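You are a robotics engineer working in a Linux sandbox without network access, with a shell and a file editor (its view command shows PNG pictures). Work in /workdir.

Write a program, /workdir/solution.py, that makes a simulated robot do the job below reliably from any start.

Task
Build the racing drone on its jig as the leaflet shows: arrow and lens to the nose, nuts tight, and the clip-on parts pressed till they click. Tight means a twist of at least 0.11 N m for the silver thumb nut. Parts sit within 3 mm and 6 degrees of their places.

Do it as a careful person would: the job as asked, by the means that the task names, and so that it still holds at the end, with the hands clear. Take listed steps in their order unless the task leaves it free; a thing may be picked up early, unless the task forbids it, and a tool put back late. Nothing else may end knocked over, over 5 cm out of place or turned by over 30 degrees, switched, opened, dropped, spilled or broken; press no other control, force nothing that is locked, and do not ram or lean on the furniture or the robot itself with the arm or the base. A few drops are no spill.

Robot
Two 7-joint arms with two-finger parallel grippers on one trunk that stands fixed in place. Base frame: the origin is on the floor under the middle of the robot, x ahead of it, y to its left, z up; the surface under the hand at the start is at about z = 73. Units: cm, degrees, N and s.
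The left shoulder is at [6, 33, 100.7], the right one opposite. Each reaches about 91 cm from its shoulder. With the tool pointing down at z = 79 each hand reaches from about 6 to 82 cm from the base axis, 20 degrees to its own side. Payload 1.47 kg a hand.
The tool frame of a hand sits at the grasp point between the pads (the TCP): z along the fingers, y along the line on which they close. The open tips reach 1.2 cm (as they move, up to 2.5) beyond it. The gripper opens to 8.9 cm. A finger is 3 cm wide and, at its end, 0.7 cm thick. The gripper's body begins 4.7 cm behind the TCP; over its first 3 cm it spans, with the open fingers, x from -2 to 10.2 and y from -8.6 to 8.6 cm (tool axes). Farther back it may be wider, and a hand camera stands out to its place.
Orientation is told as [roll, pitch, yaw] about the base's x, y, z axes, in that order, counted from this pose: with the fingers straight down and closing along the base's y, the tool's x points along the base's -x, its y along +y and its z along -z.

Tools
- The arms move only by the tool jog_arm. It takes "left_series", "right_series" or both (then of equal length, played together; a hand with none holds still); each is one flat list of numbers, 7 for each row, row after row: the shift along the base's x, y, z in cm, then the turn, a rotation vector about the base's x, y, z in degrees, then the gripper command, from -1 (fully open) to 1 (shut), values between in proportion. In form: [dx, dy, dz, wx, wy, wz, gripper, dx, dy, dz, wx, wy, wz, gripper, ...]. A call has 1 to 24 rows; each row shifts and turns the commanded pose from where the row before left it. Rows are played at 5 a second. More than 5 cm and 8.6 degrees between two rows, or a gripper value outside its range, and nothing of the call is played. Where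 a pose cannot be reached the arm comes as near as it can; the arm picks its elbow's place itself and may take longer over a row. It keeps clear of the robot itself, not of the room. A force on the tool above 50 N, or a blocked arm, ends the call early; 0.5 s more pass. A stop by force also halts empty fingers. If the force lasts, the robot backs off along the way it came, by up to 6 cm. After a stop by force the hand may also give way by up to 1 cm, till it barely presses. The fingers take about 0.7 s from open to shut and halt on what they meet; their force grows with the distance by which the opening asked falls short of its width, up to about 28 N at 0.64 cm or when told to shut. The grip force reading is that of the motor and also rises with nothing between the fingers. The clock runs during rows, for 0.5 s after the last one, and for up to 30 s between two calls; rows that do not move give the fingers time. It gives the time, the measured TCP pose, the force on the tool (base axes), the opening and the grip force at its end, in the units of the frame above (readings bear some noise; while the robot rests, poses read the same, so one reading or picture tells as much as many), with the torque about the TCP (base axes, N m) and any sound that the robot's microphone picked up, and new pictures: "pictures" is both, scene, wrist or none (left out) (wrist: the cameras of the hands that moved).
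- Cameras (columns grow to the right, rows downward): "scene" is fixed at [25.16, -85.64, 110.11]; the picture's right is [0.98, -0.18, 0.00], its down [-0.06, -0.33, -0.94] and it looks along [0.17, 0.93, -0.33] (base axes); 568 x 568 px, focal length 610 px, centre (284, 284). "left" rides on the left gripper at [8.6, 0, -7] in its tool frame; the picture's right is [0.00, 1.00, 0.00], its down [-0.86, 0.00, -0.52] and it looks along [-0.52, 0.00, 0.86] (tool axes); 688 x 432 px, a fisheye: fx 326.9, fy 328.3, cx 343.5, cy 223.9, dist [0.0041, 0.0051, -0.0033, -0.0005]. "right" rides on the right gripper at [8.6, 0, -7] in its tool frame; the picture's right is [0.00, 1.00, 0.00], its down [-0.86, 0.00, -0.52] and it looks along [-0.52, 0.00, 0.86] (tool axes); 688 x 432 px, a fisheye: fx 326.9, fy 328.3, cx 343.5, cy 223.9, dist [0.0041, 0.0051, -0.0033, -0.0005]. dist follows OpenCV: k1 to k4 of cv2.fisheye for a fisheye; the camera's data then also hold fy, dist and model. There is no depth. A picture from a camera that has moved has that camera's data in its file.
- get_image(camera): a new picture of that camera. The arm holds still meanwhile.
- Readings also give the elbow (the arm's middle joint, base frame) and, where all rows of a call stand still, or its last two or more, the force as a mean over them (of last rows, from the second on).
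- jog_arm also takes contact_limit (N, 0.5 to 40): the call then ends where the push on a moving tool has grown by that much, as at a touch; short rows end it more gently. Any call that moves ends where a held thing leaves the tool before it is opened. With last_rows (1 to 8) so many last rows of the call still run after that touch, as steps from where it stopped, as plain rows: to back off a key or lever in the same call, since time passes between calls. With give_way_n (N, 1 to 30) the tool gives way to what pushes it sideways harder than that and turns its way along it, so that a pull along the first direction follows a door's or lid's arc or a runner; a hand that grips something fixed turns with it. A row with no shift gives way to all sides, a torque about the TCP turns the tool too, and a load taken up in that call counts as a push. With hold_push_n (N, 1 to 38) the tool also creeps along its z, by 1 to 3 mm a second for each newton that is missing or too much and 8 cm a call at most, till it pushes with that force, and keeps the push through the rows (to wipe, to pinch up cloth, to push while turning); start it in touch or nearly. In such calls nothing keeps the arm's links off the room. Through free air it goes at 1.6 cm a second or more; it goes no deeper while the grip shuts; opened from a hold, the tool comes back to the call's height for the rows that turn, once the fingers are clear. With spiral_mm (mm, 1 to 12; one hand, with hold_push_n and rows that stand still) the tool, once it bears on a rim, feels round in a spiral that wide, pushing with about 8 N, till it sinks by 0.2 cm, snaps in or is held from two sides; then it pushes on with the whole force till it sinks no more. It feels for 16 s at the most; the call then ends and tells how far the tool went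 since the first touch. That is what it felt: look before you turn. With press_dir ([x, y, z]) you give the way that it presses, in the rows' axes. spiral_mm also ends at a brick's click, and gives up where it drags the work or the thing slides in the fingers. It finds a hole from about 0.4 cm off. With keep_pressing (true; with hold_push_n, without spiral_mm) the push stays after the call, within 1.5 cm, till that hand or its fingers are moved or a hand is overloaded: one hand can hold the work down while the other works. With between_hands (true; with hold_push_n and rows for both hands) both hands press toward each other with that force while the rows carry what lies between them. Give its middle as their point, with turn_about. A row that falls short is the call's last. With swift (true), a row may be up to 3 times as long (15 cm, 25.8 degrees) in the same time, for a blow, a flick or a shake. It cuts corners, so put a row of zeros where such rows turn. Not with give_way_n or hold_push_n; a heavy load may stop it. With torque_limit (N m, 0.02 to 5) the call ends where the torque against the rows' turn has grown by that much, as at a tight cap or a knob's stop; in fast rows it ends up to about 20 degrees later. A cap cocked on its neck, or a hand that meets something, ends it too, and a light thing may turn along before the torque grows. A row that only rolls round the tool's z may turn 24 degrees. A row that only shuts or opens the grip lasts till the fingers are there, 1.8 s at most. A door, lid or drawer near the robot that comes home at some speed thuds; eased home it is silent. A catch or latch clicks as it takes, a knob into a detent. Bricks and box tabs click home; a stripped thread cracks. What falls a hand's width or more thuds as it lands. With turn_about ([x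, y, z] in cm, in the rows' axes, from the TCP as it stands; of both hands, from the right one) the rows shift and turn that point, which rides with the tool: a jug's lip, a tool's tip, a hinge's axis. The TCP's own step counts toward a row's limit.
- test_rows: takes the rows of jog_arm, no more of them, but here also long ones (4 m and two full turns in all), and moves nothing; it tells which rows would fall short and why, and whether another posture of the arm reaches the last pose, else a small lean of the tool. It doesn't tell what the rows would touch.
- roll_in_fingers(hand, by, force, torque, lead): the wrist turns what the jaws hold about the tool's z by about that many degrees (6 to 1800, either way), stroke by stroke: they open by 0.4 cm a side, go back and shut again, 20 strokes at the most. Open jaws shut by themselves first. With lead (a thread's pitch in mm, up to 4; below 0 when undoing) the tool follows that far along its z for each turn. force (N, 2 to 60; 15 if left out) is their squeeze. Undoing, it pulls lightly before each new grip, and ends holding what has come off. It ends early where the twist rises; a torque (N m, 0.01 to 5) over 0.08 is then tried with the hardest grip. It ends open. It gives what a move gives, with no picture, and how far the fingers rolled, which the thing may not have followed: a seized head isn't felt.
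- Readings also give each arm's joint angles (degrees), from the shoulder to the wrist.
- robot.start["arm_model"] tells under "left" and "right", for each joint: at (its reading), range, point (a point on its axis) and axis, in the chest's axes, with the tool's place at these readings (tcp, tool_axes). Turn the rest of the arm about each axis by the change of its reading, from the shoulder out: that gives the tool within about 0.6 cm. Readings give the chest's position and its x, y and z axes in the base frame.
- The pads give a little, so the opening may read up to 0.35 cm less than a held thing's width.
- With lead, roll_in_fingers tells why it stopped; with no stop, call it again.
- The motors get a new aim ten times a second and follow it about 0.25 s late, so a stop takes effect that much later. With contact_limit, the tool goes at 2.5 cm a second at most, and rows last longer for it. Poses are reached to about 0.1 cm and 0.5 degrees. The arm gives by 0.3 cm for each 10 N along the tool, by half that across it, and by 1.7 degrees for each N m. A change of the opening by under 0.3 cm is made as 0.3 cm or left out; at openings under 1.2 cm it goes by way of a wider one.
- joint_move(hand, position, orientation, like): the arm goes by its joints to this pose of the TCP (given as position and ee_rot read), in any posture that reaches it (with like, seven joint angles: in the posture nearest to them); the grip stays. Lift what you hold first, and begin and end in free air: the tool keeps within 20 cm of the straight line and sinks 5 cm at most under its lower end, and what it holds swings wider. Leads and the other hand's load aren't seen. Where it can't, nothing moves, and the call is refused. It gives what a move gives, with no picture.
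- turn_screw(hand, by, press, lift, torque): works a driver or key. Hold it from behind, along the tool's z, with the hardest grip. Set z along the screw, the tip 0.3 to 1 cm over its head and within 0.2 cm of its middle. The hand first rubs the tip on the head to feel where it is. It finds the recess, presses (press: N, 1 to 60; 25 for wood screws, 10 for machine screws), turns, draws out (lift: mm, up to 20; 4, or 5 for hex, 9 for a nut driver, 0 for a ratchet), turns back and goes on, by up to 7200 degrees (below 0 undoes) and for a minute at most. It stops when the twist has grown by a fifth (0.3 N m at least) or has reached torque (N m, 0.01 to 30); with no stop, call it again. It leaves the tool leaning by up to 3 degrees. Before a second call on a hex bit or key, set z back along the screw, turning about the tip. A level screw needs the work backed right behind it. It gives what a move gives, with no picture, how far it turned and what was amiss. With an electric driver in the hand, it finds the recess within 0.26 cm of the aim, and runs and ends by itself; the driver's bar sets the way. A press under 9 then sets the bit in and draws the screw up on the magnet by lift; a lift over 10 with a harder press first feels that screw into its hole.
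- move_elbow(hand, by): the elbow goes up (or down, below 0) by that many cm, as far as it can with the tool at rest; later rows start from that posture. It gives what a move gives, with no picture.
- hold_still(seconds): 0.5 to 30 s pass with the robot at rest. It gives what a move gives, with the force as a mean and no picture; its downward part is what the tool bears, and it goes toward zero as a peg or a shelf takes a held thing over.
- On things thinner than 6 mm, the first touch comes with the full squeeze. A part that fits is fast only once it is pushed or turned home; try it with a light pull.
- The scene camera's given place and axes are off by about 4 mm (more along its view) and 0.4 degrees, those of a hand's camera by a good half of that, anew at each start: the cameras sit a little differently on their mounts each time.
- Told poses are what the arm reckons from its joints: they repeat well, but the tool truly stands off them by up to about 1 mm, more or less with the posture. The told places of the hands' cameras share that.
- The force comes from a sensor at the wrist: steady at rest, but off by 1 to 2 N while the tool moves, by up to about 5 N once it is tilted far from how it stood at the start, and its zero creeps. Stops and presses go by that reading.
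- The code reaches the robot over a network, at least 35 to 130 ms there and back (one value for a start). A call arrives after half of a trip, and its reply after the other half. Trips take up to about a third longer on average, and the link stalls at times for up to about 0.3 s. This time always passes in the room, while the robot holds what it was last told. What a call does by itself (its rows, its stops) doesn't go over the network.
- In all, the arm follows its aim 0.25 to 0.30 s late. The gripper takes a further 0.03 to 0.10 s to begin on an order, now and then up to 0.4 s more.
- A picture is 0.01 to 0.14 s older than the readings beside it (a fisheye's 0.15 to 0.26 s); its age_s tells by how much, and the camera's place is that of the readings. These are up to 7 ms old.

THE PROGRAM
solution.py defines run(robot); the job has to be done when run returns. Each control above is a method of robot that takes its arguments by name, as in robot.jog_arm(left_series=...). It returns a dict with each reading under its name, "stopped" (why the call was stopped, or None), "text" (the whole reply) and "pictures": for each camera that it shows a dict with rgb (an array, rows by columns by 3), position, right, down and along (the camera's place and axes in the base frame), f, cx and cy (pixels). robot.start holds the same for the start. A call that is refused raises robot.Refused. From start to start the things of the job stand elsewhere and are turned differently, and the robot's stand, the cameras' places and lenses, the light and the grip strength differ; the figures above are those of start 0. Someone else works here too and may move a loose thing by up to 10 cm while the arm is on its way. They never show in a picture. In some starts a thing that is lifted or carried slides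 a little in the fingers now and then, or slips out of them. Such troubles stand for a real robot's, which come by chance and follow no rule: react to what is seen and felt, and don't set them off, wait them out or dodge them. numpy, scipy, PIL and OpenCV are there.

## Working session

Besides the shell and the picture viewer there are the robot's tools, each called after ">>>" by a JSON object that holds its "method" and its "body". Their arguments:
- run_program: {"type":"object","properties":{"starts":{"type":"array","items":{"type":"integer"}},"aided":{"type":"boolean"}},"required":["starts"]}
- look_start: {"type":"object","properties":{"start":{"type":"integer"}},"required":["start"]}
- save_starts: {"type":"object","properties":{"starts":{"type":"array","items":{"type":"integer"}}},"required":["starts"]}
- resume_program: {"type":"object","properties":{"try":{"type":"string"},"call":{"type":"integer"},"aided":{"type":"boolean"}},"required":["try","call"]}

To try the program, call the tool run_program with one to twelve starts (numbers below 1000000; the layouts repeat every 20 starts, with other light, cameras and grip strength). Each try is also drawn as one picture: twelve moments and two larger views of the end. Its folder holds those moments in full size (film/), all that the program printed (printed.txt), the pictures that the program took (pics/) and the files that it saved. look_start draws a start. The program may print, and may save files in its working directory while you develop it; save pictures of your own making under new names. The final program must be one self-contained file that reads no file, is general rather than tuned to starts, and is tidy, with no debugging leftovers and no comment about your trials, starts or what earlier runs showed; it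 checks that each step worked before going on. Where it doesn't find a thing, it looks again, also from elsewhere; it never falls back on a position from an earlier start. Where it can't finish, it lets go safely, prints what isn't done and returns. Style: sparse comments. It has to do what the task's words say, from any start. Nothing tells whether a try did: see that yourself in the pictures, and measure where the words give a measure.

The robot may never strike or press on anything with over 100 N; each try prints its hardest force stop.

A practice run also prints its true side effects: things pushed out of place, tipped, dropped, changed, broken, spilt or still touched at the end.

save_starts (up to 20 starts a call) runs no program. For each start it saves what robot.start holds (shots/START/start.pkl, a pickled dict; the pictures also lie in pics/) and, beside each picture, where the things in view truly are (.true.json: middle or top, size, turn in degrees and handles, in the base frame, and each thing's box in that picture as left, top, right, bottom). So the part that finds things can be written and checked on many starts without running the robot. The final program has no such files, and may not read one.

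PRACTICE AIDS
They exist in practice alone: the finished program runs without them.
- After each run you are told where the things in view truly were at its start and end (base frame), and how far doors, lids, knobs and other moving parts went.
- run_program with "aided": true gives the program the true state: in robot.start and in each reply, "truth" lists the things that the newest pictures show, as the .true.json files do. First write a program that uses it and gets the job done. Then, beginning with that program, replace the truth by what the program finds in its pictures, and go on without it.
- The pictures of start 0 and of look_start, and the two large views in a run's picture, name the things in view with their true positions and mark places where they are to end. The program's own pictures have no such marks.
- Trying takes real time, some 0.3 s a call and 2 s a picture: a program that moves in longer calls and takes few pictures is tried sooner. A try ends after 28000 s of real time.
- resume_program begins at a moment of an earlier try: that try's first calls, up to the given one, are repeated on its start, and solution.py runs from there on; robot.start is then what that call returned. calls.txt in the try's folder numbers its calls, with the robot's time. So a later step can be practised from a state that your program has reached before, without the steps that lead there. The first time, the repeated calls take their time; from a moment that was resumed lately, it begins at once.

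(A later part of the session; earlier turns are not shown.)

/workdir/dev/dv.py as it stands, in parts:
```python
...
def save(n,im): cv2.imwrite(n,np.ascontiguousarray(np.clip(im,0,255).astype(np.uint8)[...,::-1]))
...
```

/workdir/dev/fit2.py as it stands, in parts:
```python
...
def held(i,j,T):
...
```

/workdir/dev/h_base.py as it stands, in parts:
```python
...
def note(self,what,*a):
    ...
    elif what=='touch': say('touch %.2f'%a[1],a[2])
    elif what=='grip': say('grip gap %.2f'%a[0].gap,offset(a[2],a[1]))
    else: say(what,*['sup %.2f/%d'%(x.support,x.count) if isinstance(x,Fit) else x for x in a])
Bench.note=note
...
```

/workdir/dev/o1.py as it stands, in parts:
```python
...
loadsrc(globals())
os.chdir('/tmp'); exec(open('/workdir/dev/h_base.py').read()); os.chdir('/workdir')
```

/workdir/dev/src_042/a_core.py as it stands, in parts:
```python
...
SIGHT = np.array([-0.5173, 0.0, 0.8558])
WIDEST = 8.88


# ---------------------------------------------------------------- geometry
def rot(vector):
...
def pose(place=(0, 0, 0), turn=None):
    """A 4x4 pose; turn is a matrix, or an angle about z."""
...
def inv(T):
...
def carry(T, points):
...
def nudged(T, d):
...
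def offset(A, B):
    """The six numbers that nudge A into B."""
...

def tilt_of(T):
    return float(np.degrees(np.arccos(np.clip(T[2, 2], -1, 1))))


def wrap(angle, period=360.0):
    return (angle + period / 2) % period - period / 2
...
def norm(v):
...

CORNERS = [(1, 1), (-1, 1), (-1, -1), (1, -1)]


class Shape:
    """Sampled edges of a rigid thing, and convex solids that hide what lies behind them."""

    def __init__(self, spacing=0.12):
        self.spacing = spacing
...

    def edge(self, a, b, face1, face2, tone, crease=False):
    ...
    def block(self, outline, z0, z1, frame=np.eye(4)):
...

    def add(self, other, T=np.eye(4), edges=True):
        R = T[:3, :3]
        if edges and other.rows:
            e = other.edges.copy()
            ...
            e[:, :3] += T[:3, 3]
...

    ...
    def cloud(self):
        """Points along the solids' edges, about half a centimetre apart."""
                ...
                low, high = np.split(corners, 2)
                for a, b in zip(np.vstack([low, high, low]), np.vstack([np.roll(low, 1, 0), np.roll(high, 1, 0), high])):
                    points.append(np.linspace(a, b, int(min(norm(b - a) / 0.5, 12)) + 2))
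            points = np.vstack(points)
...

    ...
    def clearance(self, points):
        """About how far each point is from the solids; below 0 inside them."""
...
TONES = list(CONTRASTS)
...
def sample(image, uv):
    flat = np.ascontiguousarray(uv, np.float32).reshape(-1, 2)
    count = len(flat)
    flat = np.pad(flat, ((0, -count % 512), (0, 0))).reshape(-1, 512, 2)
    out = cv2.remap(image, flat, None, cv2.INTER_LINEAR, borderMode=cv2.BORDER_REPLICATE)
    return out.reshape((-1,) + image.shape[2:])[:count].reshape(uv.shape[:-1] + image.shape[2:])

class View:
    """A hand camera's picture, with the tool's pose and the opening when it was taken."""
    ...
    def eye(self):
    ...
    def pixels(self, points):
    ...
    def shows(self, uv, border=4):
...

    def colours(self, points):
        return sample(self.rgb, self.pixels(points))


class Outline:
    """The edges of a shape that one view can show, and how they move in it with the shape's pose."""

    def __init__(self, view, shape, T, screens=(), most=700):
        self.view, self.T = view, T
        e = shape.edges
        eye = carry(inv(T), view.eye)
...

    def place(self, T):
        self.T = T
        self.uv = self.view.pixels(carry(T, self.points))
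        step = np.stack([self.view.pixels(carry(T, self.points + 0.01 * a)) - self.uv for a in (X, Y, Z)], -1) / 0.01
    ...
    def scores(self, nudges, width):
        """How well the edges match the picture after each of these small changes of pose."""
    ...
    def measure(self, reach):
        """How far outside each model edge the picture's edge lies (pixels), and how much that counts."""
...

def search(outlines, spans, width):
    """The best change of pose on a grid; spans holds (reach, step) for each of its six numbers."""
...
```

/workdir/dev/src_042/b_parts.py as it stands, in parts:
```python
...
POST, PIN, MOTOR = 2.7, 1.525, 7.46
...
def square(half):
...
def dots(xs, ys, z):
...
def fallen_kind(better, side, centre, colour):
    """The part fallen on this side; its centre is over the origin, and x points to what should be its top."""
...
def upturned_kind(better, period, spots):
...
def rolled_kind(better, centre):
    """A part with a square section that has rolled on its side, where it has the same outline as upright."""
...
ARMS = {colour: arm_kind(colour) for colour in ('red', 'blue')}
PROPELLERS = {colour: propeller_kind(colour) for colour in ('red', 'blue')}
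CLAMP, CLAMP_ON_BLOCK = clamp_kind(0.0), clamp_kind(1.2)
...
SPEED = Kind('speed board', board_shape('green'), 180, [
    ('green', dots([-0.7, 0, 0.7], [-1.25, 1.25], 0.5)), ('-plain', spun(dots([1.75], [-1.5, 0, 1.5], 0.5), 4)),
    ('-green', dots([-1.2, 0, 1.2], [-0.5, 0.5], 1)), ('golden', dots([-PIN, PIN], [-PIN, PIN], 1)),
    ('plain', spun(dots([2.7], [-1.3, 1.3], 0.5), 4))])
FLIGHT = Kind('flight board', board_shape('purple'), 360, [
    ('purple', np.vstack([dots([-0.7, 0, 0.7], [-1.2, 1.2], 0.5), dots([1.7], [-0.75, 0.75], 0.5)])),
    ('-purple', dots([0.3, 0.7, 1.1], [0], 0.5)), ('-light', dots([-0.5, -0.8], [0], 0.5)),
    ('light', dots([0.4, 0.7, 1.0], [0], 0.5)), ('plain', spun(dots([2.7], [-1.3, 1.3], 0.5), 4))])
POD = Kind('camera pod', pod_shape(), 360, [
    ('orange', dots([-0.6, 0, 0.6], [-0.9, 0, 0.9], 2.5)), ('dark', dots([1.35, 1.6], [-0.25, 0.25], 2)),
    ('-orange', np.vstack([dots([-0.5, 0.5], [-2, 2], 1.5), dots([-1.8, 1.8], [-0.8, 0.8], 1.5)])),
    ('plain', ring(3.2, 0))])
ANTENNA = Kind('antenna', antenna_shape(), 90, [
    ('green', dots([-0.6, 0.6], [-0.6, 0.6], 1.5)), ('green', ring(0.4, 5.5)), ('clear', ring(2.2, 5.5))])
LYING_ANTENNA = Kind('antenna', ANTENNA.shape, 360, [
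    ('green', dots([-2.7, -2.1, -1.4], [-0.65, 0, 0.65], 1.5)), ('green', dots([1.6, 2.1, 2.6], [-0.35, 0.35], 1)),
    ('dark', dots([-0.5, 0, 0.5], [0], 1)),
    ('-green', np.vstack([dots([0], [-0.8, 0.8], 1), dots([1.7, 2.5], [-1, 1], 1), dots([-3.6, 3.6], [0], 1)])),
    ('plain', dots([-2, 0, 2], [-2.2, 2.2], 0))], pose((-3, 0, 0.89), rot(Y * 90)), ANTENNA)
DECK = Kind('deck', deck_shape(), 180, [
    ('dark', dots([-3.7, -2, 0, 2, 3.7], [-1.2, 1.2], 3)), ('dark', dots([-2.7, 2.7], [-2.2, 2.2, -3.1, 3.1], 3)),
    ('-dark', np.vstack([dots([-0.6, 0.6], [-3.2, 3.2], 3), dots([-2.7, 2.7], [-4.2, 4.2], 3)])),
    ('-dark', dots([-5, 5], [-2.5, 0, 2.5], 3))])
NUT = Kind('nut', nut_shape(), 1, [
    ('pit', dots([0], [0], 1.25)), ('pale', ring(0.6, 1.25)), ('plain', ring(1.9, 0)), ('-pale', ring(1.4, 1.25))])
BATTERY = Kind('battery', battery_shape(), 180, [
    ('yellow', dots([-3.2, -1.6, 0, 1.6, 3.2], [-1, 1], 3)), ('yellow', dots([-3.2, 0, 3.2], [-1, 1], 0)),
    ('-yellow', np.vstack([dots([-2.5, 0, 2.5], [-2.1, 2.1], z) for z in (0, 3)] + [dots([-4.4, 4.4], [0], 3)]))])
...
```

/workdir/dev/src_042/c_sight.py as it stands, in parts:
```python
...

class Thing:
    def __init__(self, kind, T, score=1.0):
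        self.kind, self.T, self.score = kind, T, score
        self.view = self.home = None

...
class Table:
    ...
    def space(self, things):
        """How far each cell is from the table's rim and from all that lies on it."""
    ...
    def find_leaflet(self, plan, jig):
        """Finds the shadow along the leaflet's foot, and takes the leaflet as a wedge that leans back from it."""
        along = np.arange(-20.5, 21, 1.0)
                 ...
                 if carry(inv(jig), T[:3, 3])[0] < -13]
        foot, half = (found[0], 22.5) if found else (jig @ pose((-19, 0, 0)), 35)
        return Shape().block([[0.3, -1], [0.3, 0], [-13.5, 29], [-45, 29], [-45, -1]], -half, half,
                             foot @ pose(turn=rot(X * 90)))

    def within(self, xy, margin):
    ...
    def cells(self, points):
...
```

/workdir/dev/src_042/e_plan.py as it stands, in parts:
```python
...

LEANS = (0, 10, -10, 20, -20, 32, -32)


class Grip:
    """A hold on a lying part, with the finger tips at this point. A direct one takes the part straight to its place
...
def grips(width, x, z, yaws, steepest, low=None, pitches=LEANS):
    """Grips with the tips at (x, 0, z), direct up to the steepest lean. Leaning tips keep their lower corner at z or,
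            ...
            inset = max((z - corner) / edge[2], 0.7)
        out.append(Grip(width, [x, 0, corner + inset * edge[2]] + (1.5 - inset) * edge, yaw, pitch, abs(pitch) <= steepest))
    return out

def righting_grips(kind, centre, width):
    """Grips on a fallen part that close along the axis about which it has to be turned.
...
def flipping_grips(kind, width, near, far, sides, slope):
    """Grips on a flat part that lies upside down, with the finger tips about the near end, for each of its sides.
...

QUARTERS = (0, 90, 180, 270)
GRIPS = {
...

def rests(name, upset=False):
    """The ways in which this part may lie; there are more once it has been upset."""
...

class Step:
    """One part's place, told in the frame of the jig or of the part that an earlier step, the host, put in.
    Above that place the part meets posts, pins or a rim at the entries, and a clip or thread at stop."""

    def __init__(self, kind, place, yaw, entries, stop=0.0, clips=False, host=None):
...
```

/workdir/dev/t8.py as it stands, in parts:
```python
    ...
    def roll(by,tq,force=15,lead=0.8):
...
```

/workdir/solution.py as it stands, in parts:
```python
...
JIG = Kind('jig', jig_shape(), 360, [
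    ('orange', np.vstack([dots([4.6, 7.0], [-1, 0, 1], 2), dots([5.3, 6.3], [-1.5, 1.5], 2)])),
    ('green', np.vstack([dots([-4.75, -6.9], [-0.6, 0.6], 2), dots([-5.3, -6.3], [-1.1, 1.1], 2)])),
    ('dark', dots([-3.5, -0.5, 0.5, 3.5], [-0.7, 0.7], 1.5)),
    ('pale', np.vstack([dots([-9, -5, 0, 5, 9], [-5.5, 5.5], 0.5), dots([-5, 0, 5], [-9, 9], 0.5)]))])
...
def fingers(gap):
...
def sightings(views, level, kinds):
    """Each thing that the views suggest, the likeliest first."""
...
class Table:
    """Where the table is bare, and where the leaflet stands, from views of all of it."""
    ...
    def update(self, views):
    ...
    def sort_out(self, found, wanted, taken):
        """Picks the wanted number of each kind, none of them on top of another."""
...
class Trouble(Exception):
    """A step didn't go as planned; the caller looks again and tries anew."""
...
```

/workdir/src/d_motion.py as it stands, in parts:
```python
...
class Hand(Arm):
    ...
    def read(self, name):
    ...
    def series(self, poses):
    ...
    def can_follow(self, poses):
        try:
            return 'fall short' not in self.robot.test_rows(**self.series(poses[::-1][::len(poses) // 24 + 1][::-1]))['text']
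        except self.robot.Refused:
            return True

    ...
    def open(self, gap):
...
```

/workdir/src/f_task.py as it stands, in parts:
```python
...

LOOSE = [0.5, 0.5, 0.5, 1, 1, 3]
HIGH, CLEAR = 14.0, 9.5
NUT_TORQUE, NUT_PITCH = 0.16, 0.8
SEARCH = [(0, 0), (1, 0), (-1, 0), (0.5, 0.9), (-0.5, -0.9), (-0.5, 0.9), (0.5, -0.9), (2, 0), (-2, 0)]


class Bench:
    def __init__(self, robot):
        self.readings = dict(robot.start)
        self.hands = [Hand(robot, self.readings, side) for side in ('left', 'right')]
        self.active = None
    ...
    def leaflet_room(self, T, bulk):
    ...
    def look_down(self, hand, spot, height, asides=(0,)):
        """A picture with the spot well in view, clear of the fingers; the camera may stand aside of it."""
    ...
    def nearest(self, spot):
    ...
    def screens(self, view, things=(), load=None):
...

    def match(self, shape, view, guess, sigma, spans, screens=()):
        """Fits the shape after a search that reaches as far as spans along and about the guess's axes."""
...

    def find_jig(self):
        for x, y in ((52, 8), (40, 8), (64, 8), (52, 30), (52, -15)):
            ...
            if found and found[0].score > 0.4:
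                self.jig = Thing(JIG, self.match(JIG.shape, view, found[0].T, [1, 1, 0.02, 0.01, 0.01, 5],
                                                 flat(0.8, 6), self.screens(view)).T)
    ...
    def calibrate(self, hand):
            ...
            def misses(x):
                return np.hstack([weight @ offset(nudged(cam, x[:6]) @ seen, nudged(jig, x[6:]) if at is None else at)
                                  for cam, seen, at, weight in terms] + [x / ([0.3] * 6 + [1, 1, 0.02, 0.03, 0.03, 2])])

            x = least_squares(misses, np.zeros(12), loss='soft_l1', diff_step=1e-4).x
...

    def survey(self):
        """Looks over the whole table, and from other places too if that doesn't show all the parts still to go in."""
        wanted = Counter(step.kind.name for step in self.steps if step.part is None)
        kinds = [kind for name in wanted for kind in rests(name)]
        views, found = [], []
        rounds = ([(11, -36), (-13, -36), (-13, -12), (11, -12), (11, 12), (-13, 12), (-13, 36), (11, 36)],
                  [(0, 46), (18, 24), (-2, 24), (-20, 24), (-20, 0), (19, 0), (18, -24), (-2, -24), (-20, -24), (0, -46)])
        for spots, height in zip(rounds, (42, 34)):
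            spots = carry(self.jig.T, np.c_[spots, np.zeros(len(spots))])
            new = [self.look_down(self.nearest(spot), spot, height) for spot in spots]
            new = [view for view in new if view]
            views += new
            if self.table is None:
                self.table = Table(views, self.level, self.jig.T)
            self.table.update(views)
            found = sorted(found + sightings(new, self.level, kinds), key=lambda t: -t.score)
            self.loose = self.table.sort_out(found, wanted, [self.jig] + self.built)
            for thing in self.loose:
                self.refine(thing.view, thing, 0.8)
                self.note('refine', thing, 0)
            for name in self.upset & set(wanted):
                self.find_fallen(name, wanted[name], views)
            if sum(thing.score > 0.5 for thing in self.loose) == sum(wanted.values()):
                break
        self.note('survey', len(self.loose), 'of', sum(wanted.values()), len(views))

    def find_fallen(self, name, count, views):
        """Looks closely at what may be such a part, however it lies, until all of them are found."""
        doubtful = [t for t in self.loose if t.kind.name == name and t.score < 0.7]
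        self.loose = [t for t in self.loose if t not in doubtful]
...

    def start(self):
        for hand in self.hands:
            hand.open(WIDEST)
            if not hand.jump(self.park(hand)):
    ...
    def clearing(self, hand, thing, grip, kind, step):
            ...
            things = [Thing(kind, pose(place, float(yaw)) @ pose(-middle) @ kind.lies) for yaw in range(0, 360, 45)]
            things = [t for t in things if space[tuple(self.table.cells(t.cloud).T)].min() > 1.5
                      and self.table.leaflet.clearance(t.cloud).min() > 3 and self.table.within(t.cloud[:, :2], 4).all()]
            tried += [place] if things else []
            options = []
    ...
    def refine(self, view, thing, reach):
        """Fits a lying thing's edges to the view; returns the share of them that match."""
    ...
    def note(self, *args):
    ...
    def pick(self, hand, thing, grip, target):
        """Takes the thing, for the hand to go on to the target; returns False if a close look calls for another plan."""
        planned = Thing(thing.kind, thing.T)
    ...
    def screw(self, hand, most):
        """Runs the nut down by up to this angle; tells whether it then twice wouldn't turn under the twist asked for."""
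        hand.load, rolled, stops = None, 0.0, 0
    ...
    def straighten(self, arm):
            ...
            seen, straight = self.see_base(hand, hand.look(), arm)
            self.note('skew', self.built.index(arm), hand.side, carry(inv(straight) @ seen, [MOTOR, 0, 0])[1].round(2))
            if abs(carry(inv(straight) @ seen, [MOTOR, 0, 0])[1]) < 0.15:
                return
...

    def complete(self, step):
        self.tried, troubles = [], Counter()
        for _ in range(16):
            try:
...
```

```bash
cd /workdir; cat > dev/v37.py <<'EOF'
import sys,pickle,glob,types
src=''.join(open(f).read() for f in sorted(glob.glob('/workdir/src/*.py')))
exec(src)
from PIL import Image
tiles=[]
for run in sys.argv[1:]:
    P=pickle.load(open(f'/workdir/runs/{run}/pics.pkl','rb')); d=pickle.load(open(f'/workdir/runs/{run}/s0.pkl','rb'))
    c=d['table']['leaflet'][0][2]; n=len(c)//2
    a,b,top=c[1],c[n+1],c[2]
    u=np.linspace(0.03,0.97,420)[None,:,None]; v=np.linspace(0.98,0,270)[:,None,None]
    pts=a+(b-a)*u+(top-a)*v
    best=None
    for p in P[:12]:
        h=types.SimpleNamespace(T=pose(p['tcp'],p['R']),gap=p['gap'],mount=p['mount']); V=View(p,h); uv=V.pixels(pts)
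        s=V.shows(uv).mean()-0.002*norm(V.eye-pts.mean((0,1)))
        if best is None or s>best[0]: best=s,sample(V.rgb,uv)
    tiles.append(best[1])
while len(tiles)%3: tiles.append(tiles[0]*0)
Image.fromarray(np.uint8(np.vstack([np.hstack(tiles[i:i+3]) for i in range(0,len(tiles),3)]))).save('/workdir/view/a.png')
EOF
python dev/v37.py 042_start78 042_start79 042_start80 042_start81 042_start82 042_start83 035_start70 035_start71 035_start72 035_start73 035_start74 035_start75
```

```text
(no output)
```

View /workdir/view/a.png

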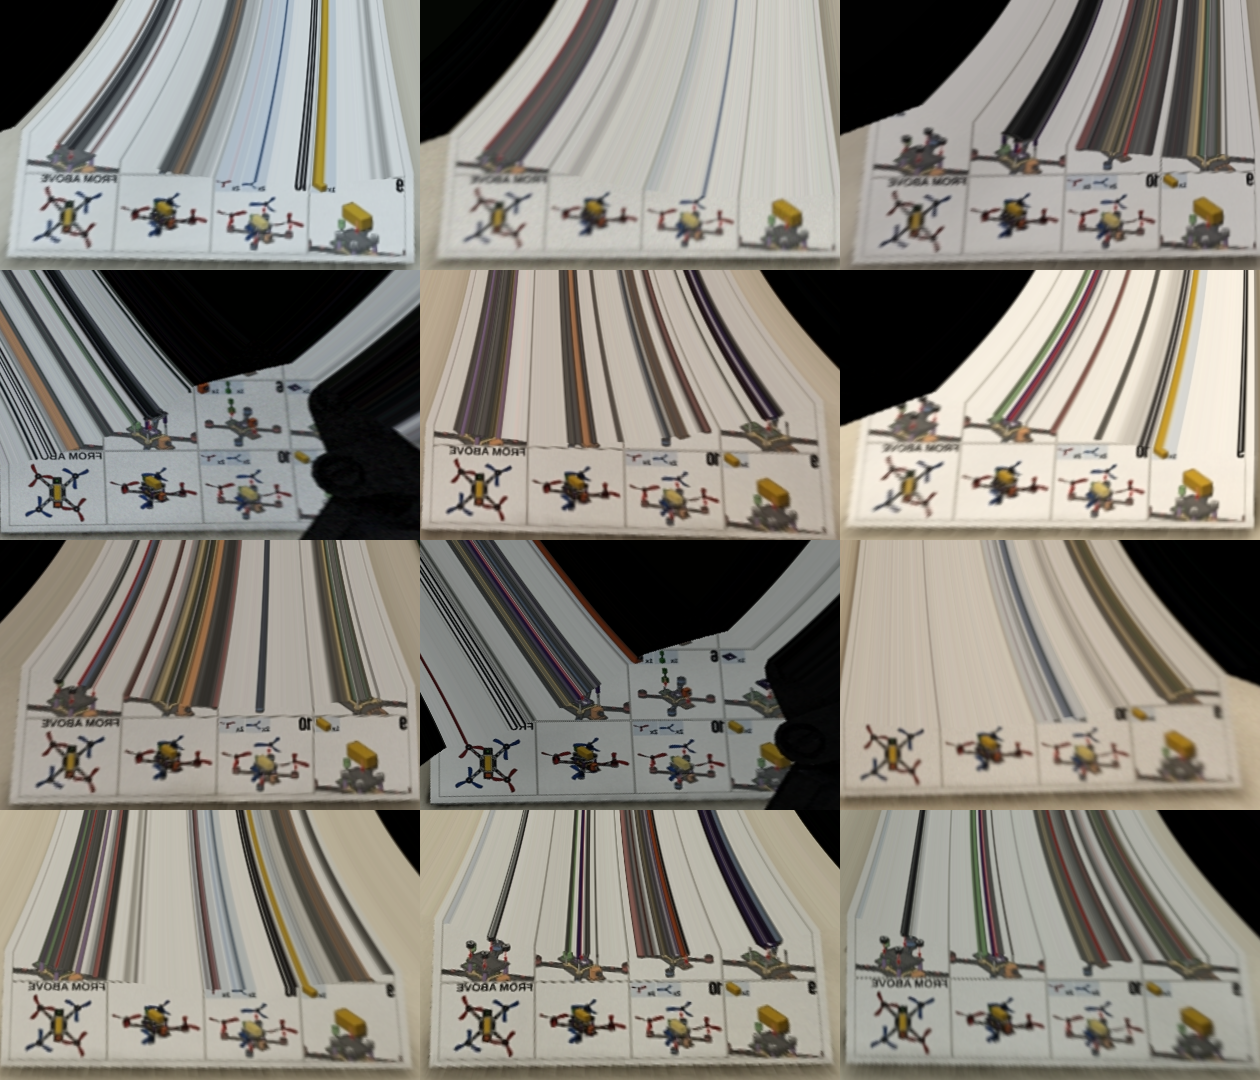

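```bash
cd /workdir; python - <<'EOF'
def edit(p,*pairs):
    s=open(p).read()
    for a,b in pairs:
        assert s.count(a)==1,(p,a,s.count(a)); s=s.replace(a,b)
    open(p,'w').write(s)
s=open('src/a_core.py').read()
a=s.index("def search(outlines"); 
s=s[:a]+'''def search(outline, spans, width):
    """The best change of pose on a grid; spans holds (reach, step) for each of its six numbers."""
    axes = [np.arange(-round(r / s), round(r / s) + 1) * s if r else [0.0] for r, s in spans]
    grid = np.stack(np.meshgrid(*axes, indexing='ij'), -1).reshape(-1, 6)
    total = np.concatenate([outline.scores(part, width) for part in np.array_split(grid, len(grid) // 1500 + 1)])
    reach = np.array([r or 1.0 for r, _ in spans])
    return grid[(total * (1 - 0.03 * ((grid / reach) ** 2).sum(1))).argmax()]


def flat(reach, turn):
    return [reach, reach, 0, 0, 0, turn]


class Fit:
    """The pose at which a shape's edges match the view, near a guess that is good to about sigma. The search reaches
    as far as spans along and about the guess's axes. support is the share of the edges that match; likeness is the
    same with more weight on the rarer colours."""

    def __init__(self, shape, view, guess, sigma, spans, screens):
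        self.T, self.cov = guess, np.diag(np.square(sigma))
        self.support = self.likeness = 0.0
        spans = np.array(spans, float)
        for scale, width in ((1.0, 2.5), (0.25, 1.2)):
            outline = Outline(view, shape, self.T, screens, 250)
            if len(outline.points):
                self.T = nudged(self.T, search(outline, np.c_[spans, spans / ([7] * 3 + [4] * 3)] * scale, width))
        T, swell, weight = self.T, 0.0, 1 / np.r_[sigma, 0.3] ** 2
        for turn, reach in enumerate((4, 3, 2.5, 2, 2, 2)):
            if turn % 3 == 0:
                outline = Outline(view, shape, T, screens)
                if not len(outline.points):
                    return
            outline.place(T)
            gaps, worth = outline.measure(reach)
            A = np.c_[outline.slope, outline.tone != TONES.index('any')]
            prior, d = np.r_[offset(T, guess), 0], np.r_[np.zeros(6), swell]
            for _ in range(5):
                w = worth / (1 + ((gaps - A @ d) / (0.3 * reach)) ** 2) ** 2 * 0.6
                H = A.T @ (A * w[:, None]) + np.diag(weight)
                d = np.linalg.solve(H, A.T @ (w * gaps) + weight * prior)
            T, swell = nudged(T, d), d[6]
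        met = np.minimum(2 * worth, outline.share) * (np.abs(gaps - A @ d) < 1.0)
        sizes = np.sqrt(np.bincount(outline.tone, outline.share)) + 1e-9
        self.T, self.cov = T, np.linalg.inv(H)[:6, :6]
        self.support = float(met.sum() / outline.share.sum())
        self.likeness = float((np.bincount(outline.tone, met) / sizes).sum() / sizes.sum())
'''
open('src/a_core.py','w').write(s)
edit('src/a_core.py',
('''def tilt_of(T):
    return float(np.degrees(np.arccos(np.clip(T[2, 2], -1, 1))))


''',''),
('''
    def colours(self, points):
        return sample(self.rgb, self.pixels(points))
''',''),
("def add(self, other, T=np.eye(4), edges=True):\n        R = T[:3, :3]\n        if edges and other.rows:","def add(self, other, T):\n        R = T[:3, :3]\n        if other.rows:"),
("                for a, b in zip(np.vstack([low, high, low]), np.vstack([np.roll(low, 1, 0), np.roll(high, 1, 0), high])):\n",
 "                for a, b in zip([*low, *high, *low], [*np.roll(low, 1, 0), *np.roll(high, 1, 0), *high]):\n"),
("def __init__(self, view, shape, T, screens=(), most=700):\n        self.view, self.T = view, T\n","def __init__(self, view, shape, T, screens, most=700):\n        self.view = view\n"),
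("    def place(self, T):\n        self.T = T\n","    def place(self, T):\n"),
("""    flat = np.ascontiguousarray(uv, np.float32).reshape(-1, 2)
    count = len(flat)
    flat = np.pad(flat, ((0, -count % 512), (0, 0))).reshape(-1, 512, 2)
    out = cv2.remap(image, flat, None,""","""    points = np.ascontiguousarray(uv, np.float32).reshape(-1, 2)
    count = len(points)
    points = np.pad(points, ((0, -count % 512), (0, 0))).reshape(-1, 512, 2)
    out = cv2.remap(image, points, None,"""),
("\n\nCORNERS = [(1, 1), (-1, 1), (-1, -1), (1, -1)]\n\n\nclass Shape","\n\nclass Shape"),
("WIDEST = 8.88\n","WIDEST = 8.88\nCORNERS = [(1, 1), (-1, 1), (-1, -1), (1, -1)]\n"),
('''    """The edges of a shape that one view can show, and how they move in it with the shape's pose."""''',
 '''    """The edges of a shape that one view can show, and how they move in it with the shape's pose.
    screens lists what may hide them, as (shape, pose, margin)."""'''),
)
edit('src/c_sight.py',
('''        """Finds the shadow along the leaflet's foot, and takes the leaflet as a wedge that leans back from it."""''',
 '''        """The leaflet as a wedge that leans back from the shadow along its foot; None if that isn't seen."""'''),
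('''        foot, half = (found[0], 22.5) if found else (jig @ pose((-19, 0, 0)), 35)
        return Shape().block([[0.3, -1], [0.3, 0], [-13.5, 29], [-45, 29], [-45, -1]], -half, half,
                             foot @ pose(turn=rot(X * 90)))
''','''        wedge = [[0.3, -1], [0.3, 0], [-13.5, 29], [-45, 29], [-45, -1]]
        return Shape().block(wedge, -22.5, 22.5, found[0] @ pose(turn=rot(X * 90))) if found else None
'''),
('''class Thing:
''','''class Thing:
    """A part at a pose. home is where a held one was taken from: itself as it lay, and the hand's pose."""

'''),
)
edit('src/d_motion.py',
('''        try:
            return 'fall short' not in self.robot.test_rows(**self.series(poses[::-1][::len(poses) // 24 + 1][::-1]))['text']
''','''        fewer = poses[::-1][::len(poses) // 24 + 1][::-1]
        try:
            return 'fall short' not in self.robot.test_rows(**self.series(fewer))['text']
'''))
s=open('src/e_plan.py').read()
a=s.index("QUARTERS = (0, 90"); b=s.index("def rests(name")
s=s[:a]+'''def plain_grips():
    """The grips on each kind of part as it is laid out."""
    table = {
        CLAMP: grips(5.49, 0, 0.03, QUARTERS, 0), CLAMP_ON_BLOCK: grips(5.49, 0, 0.85, QUARTERS, 0),
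        SPEED: grips(4.09, 0, 0.06, QUARTERS, 0), FLIGHT: grips(4.09, 0, 0.06, QUARTERS, 0),
        POD: grips(2.6, 0, 1.0, (0, 180), 10), DECK: grips(5.49, 0, 2.0, (0, 180), 0),
        NUT: grips(1.77, 0, 0.6, range(0, 360, 30), 0, 0.08),
        BATTERY: grips(2.9, 0, 1.5, (0, 180), 10) + grips(7.38, 0, 1.5, (90, 270), -1),
        LYING_ANTENNA: grips(1.8, -2.0, 0.55, (0, 180), -1) + grips(1.45, 0.9, 0.2, [0], 56, pitches=(44, 50, 56))}
    for grip in table[LYING_ANTENNA]:
        grip.release = inv(LYING_ANTENNA.lies) @ grip.T
    for arm in ARMS.values():
        table[arm] = (grips(1.47, 3.5, 0.08, [0], 20) + grips(1.47, 3.5, 0.08, [180], -1)
                      + grips(2.7, MOTOR, 1.0, (45, 90, 135, 225, 270, 315), -1, 0.55))
    for propeller in PROPELLERS.values():
        table[propeller] = grips(1.36, 0, 0.82, range(0, 360, 30), 20, 0.78)
    return table


def fallen_grips():
    """The other ways in which parts may come to lie, with the grips that right them."""
    # The sides that a part may fall on, each righted by way of the one before it, and where and how wide it is held.
    falls = [*((arm, [side], (MOTOR, 0, 1.46), 2.7, colour) for colour, arm in ARMS.items() for side in (Y, -Y)),
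             (NUT, [X - Z, X, Z], (0, 0, 0.82), 1.77, 'odd'),
             *((POD, [side], (0.5, 0, 1.4), 2.95, 'orange') for side in (Y, -Y)),
             *((POD, sides, (0, 0, 1.3), 2.6, 'orange') for sides in ([X - Z], [-X, Z])),
             (DECK, [Y], (0, 0, 2.93), 8.3, 'dark'), (DECK, [X, Z], (-POST, 0, 2.93), 6.78, 'dark'),
             (BATTERY, [X], (0, 0, 1.5), 2.9, 'yellow')]
    table = {}
    for kind, sides, centre, width, colour in falls:
        for side in sides:
            kind = fallen_kind(kind, side, centre, colour)
            table[kind] = righting_grips(kind, centre, width)
            if kind.better in ARMS.values():
                bar = carry(kind.lies, (3.7, 0, 0.36)) * [1, 1, 0.3]
                table[kind] += [Grip(0.72, bar, yaw, 0, False) for yaw in (90, 270)]
    kind = rolled_kind(BATTERY, (0, 0, 1.5))
    table[kind] = righting_grips(kind, (0, 0, 1.5), 7.38) + grips(3.0, 0, 1.5, (90, 270), -1)
    for grip in table[kind]:
        # Only then does the camera see a flank, which tells the way to roll it.
        grip.direct &= grip.pitch < 0
    for colour, sweep in (('red', -8.5), ('blue', 8.5)):
        spots = [(tone, points + 0.5 * Z) for tone, points in PROPELLERS[colour].spots]
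        kind = upturned_kind(PROPELLERS[colour], 120, spots)
        table[kind] = flipping_grips(kind, 1.5, pose((5, 0, 0), sweep), -3.2, 3, 66)
    for board, colour in ((SPEED, 'green'), (FLIGHT, 'purple')):
        chips = dots([-1, 0, 1], [-0.5, 0.5], 0.5)
        spots = [(colour, dots([-0.6, 0, 0.6], [-1.5, 1.5], 0.5)), ('dark', chips), ('-' + colour, chips)]
        kind = upturned_kind(board, 180, spots + board.spots[-1:])
        table[kind] = flipping_grips(kind, 4.09, pose((1.56, 0, 0)), -2.05, 4, 71)
    return table


AS_LAID_OUT = plain_grips()
GRIPS = {**AS_LAID_OUT, ANTENNA: grips(1.8, 0, 0.85, QUARTERS, 10), **fallen_grips()}
MOTOR_GRIPS = grips(2.7, MOTOR, 1.3, (0, 180), 0, pitches=[0])


'''+s[b:]
open('src/e_plan.py','w').write(s)
edit('src/e_plan.py',
("LEANS = (0, 10, -10, 20, -20, 32, -32)\n","LEANS = (0, 10, -10, 20, -20, 32, -32)\nQUARTERS = (0, 90, 180, 270)\n"),
("        out.append(Grip(width, [x, 0, corner + inset * edge[2]] + (1.5 - inset) * edge, yaw, pitch, abs(pitch) <= steepest))\n",
 "        tips = [x, 0, corner + inset * edge[2]] + (1.5 - inset) * edge\n        out.append(Grip(width, tips, yaw, pitch, abs(pitch) <= steepest))\n"),
("class Step:","# ---------------------------------------------------------------- the leaflet\n\nclass Step:"),
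('''    Above that place the part meets posts, pins or a rim at the entries, and a clip or thread at stop."""''',
 '''    Above that place the part meets posts, pins or a rim at the entries, and a clip or thread at stop.
    part is the thing once it is there, and hold the hand that put it in, with its pose."""'''),
)
s=open('src/f_task.py').read()
a=s.index("    def match(self, shape"); b=s.index("    def find_jig")
s=s[:a]+s[b:]
s=s.replace("self.match(","Fit(")
open('src/f_task.py','w').write(s)
EOF
grep -n -A1 "Fit(" src/f_task.py | cut -c1-170
```

```text
99:                self.jig = Thing(JIG, Fit(JIG.shape, view, found[0].T, [1, 1, 0.02, 0.01, 0.01, 5],
100-                                                 flat(0.8, 6), self.screens(view)).T)
--
138:            fits = [(v, Fit(JIG.shape, v, hand.jig, LOOSE, flat(reach, 2), self.screens(v)), None, [0.04, 0.06])
139-                    for v in views]
140:            fits += [(v, Fit(fingers(v.gap), v, v.tcp, [0.1] * 3 + [0.3] * 3, flat(0.15, 0)), v.tcp, [0.07, 0.2])
141-                     for v in views if reach < 0.5]
--
340:        fit = Fit(kind.lying_shape, view, thing.lying, [reach, reach, 0.03, 0.1, 0.1, 6],
341-                         flat(reach, 0 if kind.period == 1 else 8), self.screens(view))
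--
407:        near = Fit(shape, view, guess, [0.12, 0.1, 0.04, 0.5, 0.6, 1.5], flat(0.3, 1.5), screens)
408:        wide = Fit(shape, view, guess, [0.6, 0.1, 0.6, 0.7, 0.6 + 0.6 * swing, 1.5],
409-                          [1.0, 0, 1.0, 0, swing, 0], screens)
--
455:        jig = Fit(JIG.shape, view, hand.jig, [0.12, 0.12, 0.08, 0.12, 0.12, 0.2], flat(0.2, 0),
456-                         self.screens(view, self.built, hand.load))
--
465:        fit = Fit(shape, view, guess, [0.06, 0.06, 0.03, 0.3, 0.3, 0.5 + play / 2], flat(0.15, play),
466-                         self.screens(view, [t for t in self.built if t not in parts], hand.load))
--
578:            fit = Fit(kind.shape, view, seat, [0.3, 0.3, 0.2, 1, 1, 3], flat(0.5, 4), self.screens(view, self.built))
579-            miss = offset(seat, fit.T)
```

```bash
cd /workdir; python - <<'EOF'
def edit(p,*pairs):
    s=open(p).read()
    for a,b in pairs:
        assert s.count(a)==1,(p,a,s.count(a)); s=s.replace(a,b)
    open(p,'w').write(s)
s=open('src/f_task.py').read()
a=s.index("    def survey(self):"); b=s.index("    def find_fallen")
s=s[:a]+'''    def survey(self):
        """Looks over the whole table, and from other places too if that doesn't show all the parts still to go in."""
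        wanted = Counter(step.kind.name for step in self.steps if step.part is None)
        kinds = [kind for name in wanted for kind in rests(name)]
        views, found = [], []
        for lookouts in LOOKOUTS:
            height = 34 if views and self.table else 42
            spots = [carry(self.jig.T, (x, y, 0)) for x, y in lookouts]
            new = [view for view in (self.look_down(self.nearest(spot), spot, height) for spot in spots) if view]
            views += new
            found = sorted(found + sightings(new, self.level, kinds), key=lambda t: -t.score)
            table = self.table or Table(views, self.level, self.jig.T)
            if table.leaflet is None:
                continue
            self.table = table
            table.update(views)
            self.loose = table.sort_out(found, wanted, [self.jig] + self.built)
            for thing in self.loose:
                self.refine(thing.view, thing, 0.8)
                self.note('refine', thing, 0)
            for name in self.upset & set(wanted):
                self.find_fallen(name, wanted[name], views)
            if sum(thing.score > 0.5 for thing in self.loose) == sum(wanted.values()):
                break
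        self.note('survey', len(self.loose), 'of', sum(wanted.values()), len(views))
        if self.table is None:
            raise Trouble('the leaflet is not to be seen')

'''+s[b:]
open('src/f_task.py','w').write(s)
edit('src/f_task.py',
("LOOSE = [0.5, 0.5, 0.5, 1, 1, 3]\nHIGH, CLEAR = 14.0, 9.5\n","HIGH, CLEAR = 14.0, 9.5\n"),
("(2, 0), (-2, 0)]\n","""(2, 0), (-2, 0)]
LOOKOUTS = ([(11, -36), (-13, -36), (-13, -12), (11, -12), (11, 12), (-13, 12), (-13, 36), (11, 36)],
            [(0, 46), (18, 24), (-2, 24), (-20, 24), (-20, 0), (19, 0), (18, -24), (-2, -24), (-20, -24), (0, -46)])
"""),
("class Bench:\n",'''class Bench:
    """The hands and what is known of the table. upset names the parts that may no longer lie as they were laid out."""

'''),
('''                self.jig = Thing(JIG, Fit(JIG.shape, view, found[0].T, [1, 1, 0.02, 0.01, 0.01, 5],
                                                 flat(0.8, 6), self.screens(view)).T)
''','''                fit = Fit(JIG.shape, view, found[0].T, [1, 1, 0.02, 0.01, 0.01, 5], flat(0.8, 6), self.screens(view))
                self.jig = Thing(JIG, fit.T)
'''),
('''            fits = [(v, Fit(JIG.shape, v, hand.jig, LOOSE, flat(reach, 2), self.screens(v)), None, [0.04, 0.06])
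                    for v in views]
            fits += [(v, Fit(fingers(v.gap), v, v.tcp, [0.1] * 3 + [0.3] * 3, flat(0.15, 0)), v.tcp, [0.07, 0.2])
''','''            fits = [(v, Fit(JIG.shape, v, hand.jig, [0.5, 0.5, 0.5, 1, 1, 3], flat(reach, 2), self.screens(v)),
                     None, [0.04, 0.06]) for v in views]
            fits += [(v, Fit(fingers(v.gap), v, v.tcp, [0.1] * 3 + [0.3] * 3, flat(0.15, 0), []), v.tcp, [0.07, 0.2])
'''),
('''                return np.hstack([weight @ offset(nudged(cam, x[:6]) @ seen, nudged(jig, x[6:]) if at is None else at)
                                  for cam, seen, at, weight in terms] + [x / ([0.3] * 6 + [1, 1, 0.02, 0.03, 0.03, 2])])
''','''                errors = [weight @ offset(nudged(cam, x[:6]) @ seen, nudged(jig, x[6:]) if at is None else at)
                          for cam, seen, at, weight in terms]
                return np.hstack(errors + [x / ([0.3] * 6 + [1, 1, 0.02, 0.03, 0.03, 2])])
'''),
("                         flat(reach, 0 if kind.period","                  flat(reach, 0 if kind.period"),
("[0.6, 0.1, 0.6, 0.7, 0.6 + 0.6 * swing, 1.5],\n                          [1.0, 0, 1.0, 0, swing, 0], screens)","[0.6, 0.1, 0.6, 0.7, 0.6 + 0.6 * swing, 1.5], [1, 0, 1, 0, swing, 0], screens)"),
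("                         self.screens(view, self.built, hand.load))","                  self.screens(view, self.built, hand.load))"),
("                         self.screens(view, [t for t in self.built if t not in parts]","                  self.screens(view, [t for t in self.built if t not in parts]"),
('''"""Runs the nut down by up to this angle; tells whether it then twice wouldn't turn under the twist asked for."""''',
 '''"""Runs the nut down by up to this angle; tells whether it twice wouldn't turn under the twist asked for."""'''),
('''        """Takes the thing, for the hand to go on to the target; returns False if a close look calls for another plan."""''',
 '''        """Takes the thing, to carry it to the target; returns False if a close look calls for another plan."""'''),
("        self.note('refine', thing, 0)\n","        self.note('refine', thing, 0)\n"),
('''            self.note('skew', self.built.index(arm), hand.side, carry(inv(straight) @ seen, [MOTOR, 0, 0])[1].round(2))
            if abs(carry(inv(straight) @ seen, [MOTOR, 0, 0])[1]) < 0.15:''','''            aside = carry(inv(straight) @ seen, [MOTOR, 0, 0])[1]
            self.note('skew', self.built.index(arm), hand.side, aside.round(2))
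            if abs(aside) < 0.15:'''),
('''    def start(self):
''','''    def start(self):
        """Finds the jig and the parts, and calibrates both hands."""
'''),
('''    def complete(self, step):
''','''    def complete(self, step):
        """Does the step; after any trouble it lets go, looks again if need be, and tries anew."""
'''),
)
s=open('dev/h_base.py').read()
s=s.replace("'sup %.2f/%d'%(x.support,x.count)","'sup %.2f'%x.support"); open('dev/h_base.py','w').write(s)
open('dev/final.py','w').write('''import glob,re
s=''.join(open(f).read() for f in sorted(glob.glob('/workdir/src/*.py')))
s=s.replace("    def note(self, *args):\\n        pass\\n\\n","")
s=re.sub(r"(?m)^ *self\\.note\\(.*\\n","",s)
assert 'note' not in s
compile(s,'solution.py','exec'); open('/workdir/solution.py','w').write(s)
print(len(s.split('\\n')),'lines; long:',[i+1 for i,l in enumerate(s.split('\\n')) if len(l)>120])
''')
EOF
python dev/final.py; python -c "
import time;t=time.time();import solution;print(time.time()-t,len(solution.GRIPS))"; cat dev/drops.py | head -30
```

```text
1960 lines; long: [1608]
4.423591136932373 35
import re,glob,sys
for f in sorted(glob.glob('runs/*/log.txt')):
    if f[5:8]<(sys.argv[1] if len(sys.argv)>1 else '0'): continue
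    L=open(f).read().split('\n')
    if any('UPSET' in l for l in L): continue
    for i,l in enumerate(L):
        if l.startswith('# TROUBLE') and 'slipped' in l:
            name=l[14:].split(' slipped')[0]
            k=i-1
            while not re.match(r'\d+ (left|right)',L[k]): k-=1
            g=max(j for j in range(i) if L[j].startswith('# grip'))
            pos=re.findall(r'-> \[([^\]]*)\]',L[k])[0].split()
            p0=re.findall(r'-> \[([^\]]*)\]',L[g-1])[0].split()
            n=sum(bool(re.match(r'\d+ (left|right)',x)) for x in L[g:i])
            row=re.findall(r'stopped in row (\d+)',L[k])
            nxt=[x for x in L[i:i+400] if x.startswith('# spot '+name)][:1]
            print(f[5:16],name[:12],'call+%d'%n,'row',row,'dz %.1f dxy %.1f'%(float(pos[2])-float(p0[2]),((float(pos[0])-float(p0[0]))**2+(float(pos[1])-float(p0[1]))**2)**.5),nxt and nxt[0][7:].split('[')[0][-28:])
```

```bash
cd /workdir; sed -n 1608p solution.py; python dev/drops.py 020 | awk '{$1=$1};1' | cut -c1-100
```

```text
                      and self.table.leaflet.clearance(t.cloud).min() > 3 and self.table.within(t.cloud[:, :2], 4).all()]
023_start56 red arm call+1 row ['4'] dz 9.4 dxy 0.1 red arm score 1.01 sup 0.77
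023_start56 nut call+1 row ['7'] dz 9.5 dxy 9.0 nut score 1.01 sup 0.80
023_start56 red propelle call+1 row ['9'] dz 9.5 dxy 14.7 opeller score 1.01 sup 0.48
023_start57 antenna call+1 row ['6'] dz 10.2 dxy 2.6 antenna score 1.01 sup 0.85
032_start62 blue arm call+1 row ['4'] dz 9.6 dxy 0.1 lue arm score 0.78 sup 0.73
032_start62 nut call+1 row ['7'] dz 9.5 dxy 5.2 nut#1 score 1.00 sup 0.79
032_start64 red arm call+1 row ['4'] dz 9.5 dxy 0.0 red arm score 1.01 sup 0.86
032_start65 nut call+1 row ['9'] dz 9.5 dxy 14.4 nut score 1.00 sup 0.91
032_start66 nut call+1 row ['14'] dz 9.5 dxy 23.1 nut score 1.01 sup 0.74
032_start69 nut call+1 row ['8'] dz 9.5 dxy 10.2 nut score 1.01 sup 0.97
036_start60 blue arm call+1 row ['4'] dz 9.5 dxy 0.0 lue arm score 0.91 sup 0.85
036_start66 red arm call+1 row ['4'] dz 9.3 dxy 0.1 red arm score 1.01 sup 0.83
042_start78 blue arm call+1 row ['7'] dz 9.8 dxy 5.9 lue arm score 0.89 sup 0.75
042_start79 blue arm call+1 row ['9'] dz 9.5 dxy 4.8 lue arm score 0.93 sup 0.82
042_start79 antenna call+2 row ['6'] dz 9.4 dxy 7.5 antenna score 1.01 sup 0.83
042_start83 flight board call+1 row ['6'] dz 9.7 dxy 1.4 t board score 0.99 sup 0.73
042_start83 flight board call+1 row ['18'] dz 10.1 dxy 13.1 t board score 0.99 sup 0.73
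042_start97 nut call+1 row ['8'] dz 9.4 dxy 11.3 nut score 1.01 sup 0.84
```

```bash
cd /workdir; python - <<'EOF'
p='src/f_task.py'; s=open(p).read()
a='''            things = [t for t in things if space[tuple(self.table.cells(t.cloud).T)].min() > 1.5
                      and self.table.leaflet.clearance(t.cloud).min() > 3 and self.table.within(t.cloud[:, :2], 4).all()]
'''
b='''            things = [t for t in things if space[tuple(self.table.cells(t.cloud).T)].min() > 1.5
                      and self.leaflet_room(t.T, t.kind.shape.cloud) > 3 and self.table.within(t.cloud[:, :2], 4).all()]
'''
assert a in s; open(p,'w').write(s.replace(a,b))
EOF
python dev/final.py; python dev/build.py h_base.py h_e2.py
```

```text
1960 lines; long: []
2061 lines
```

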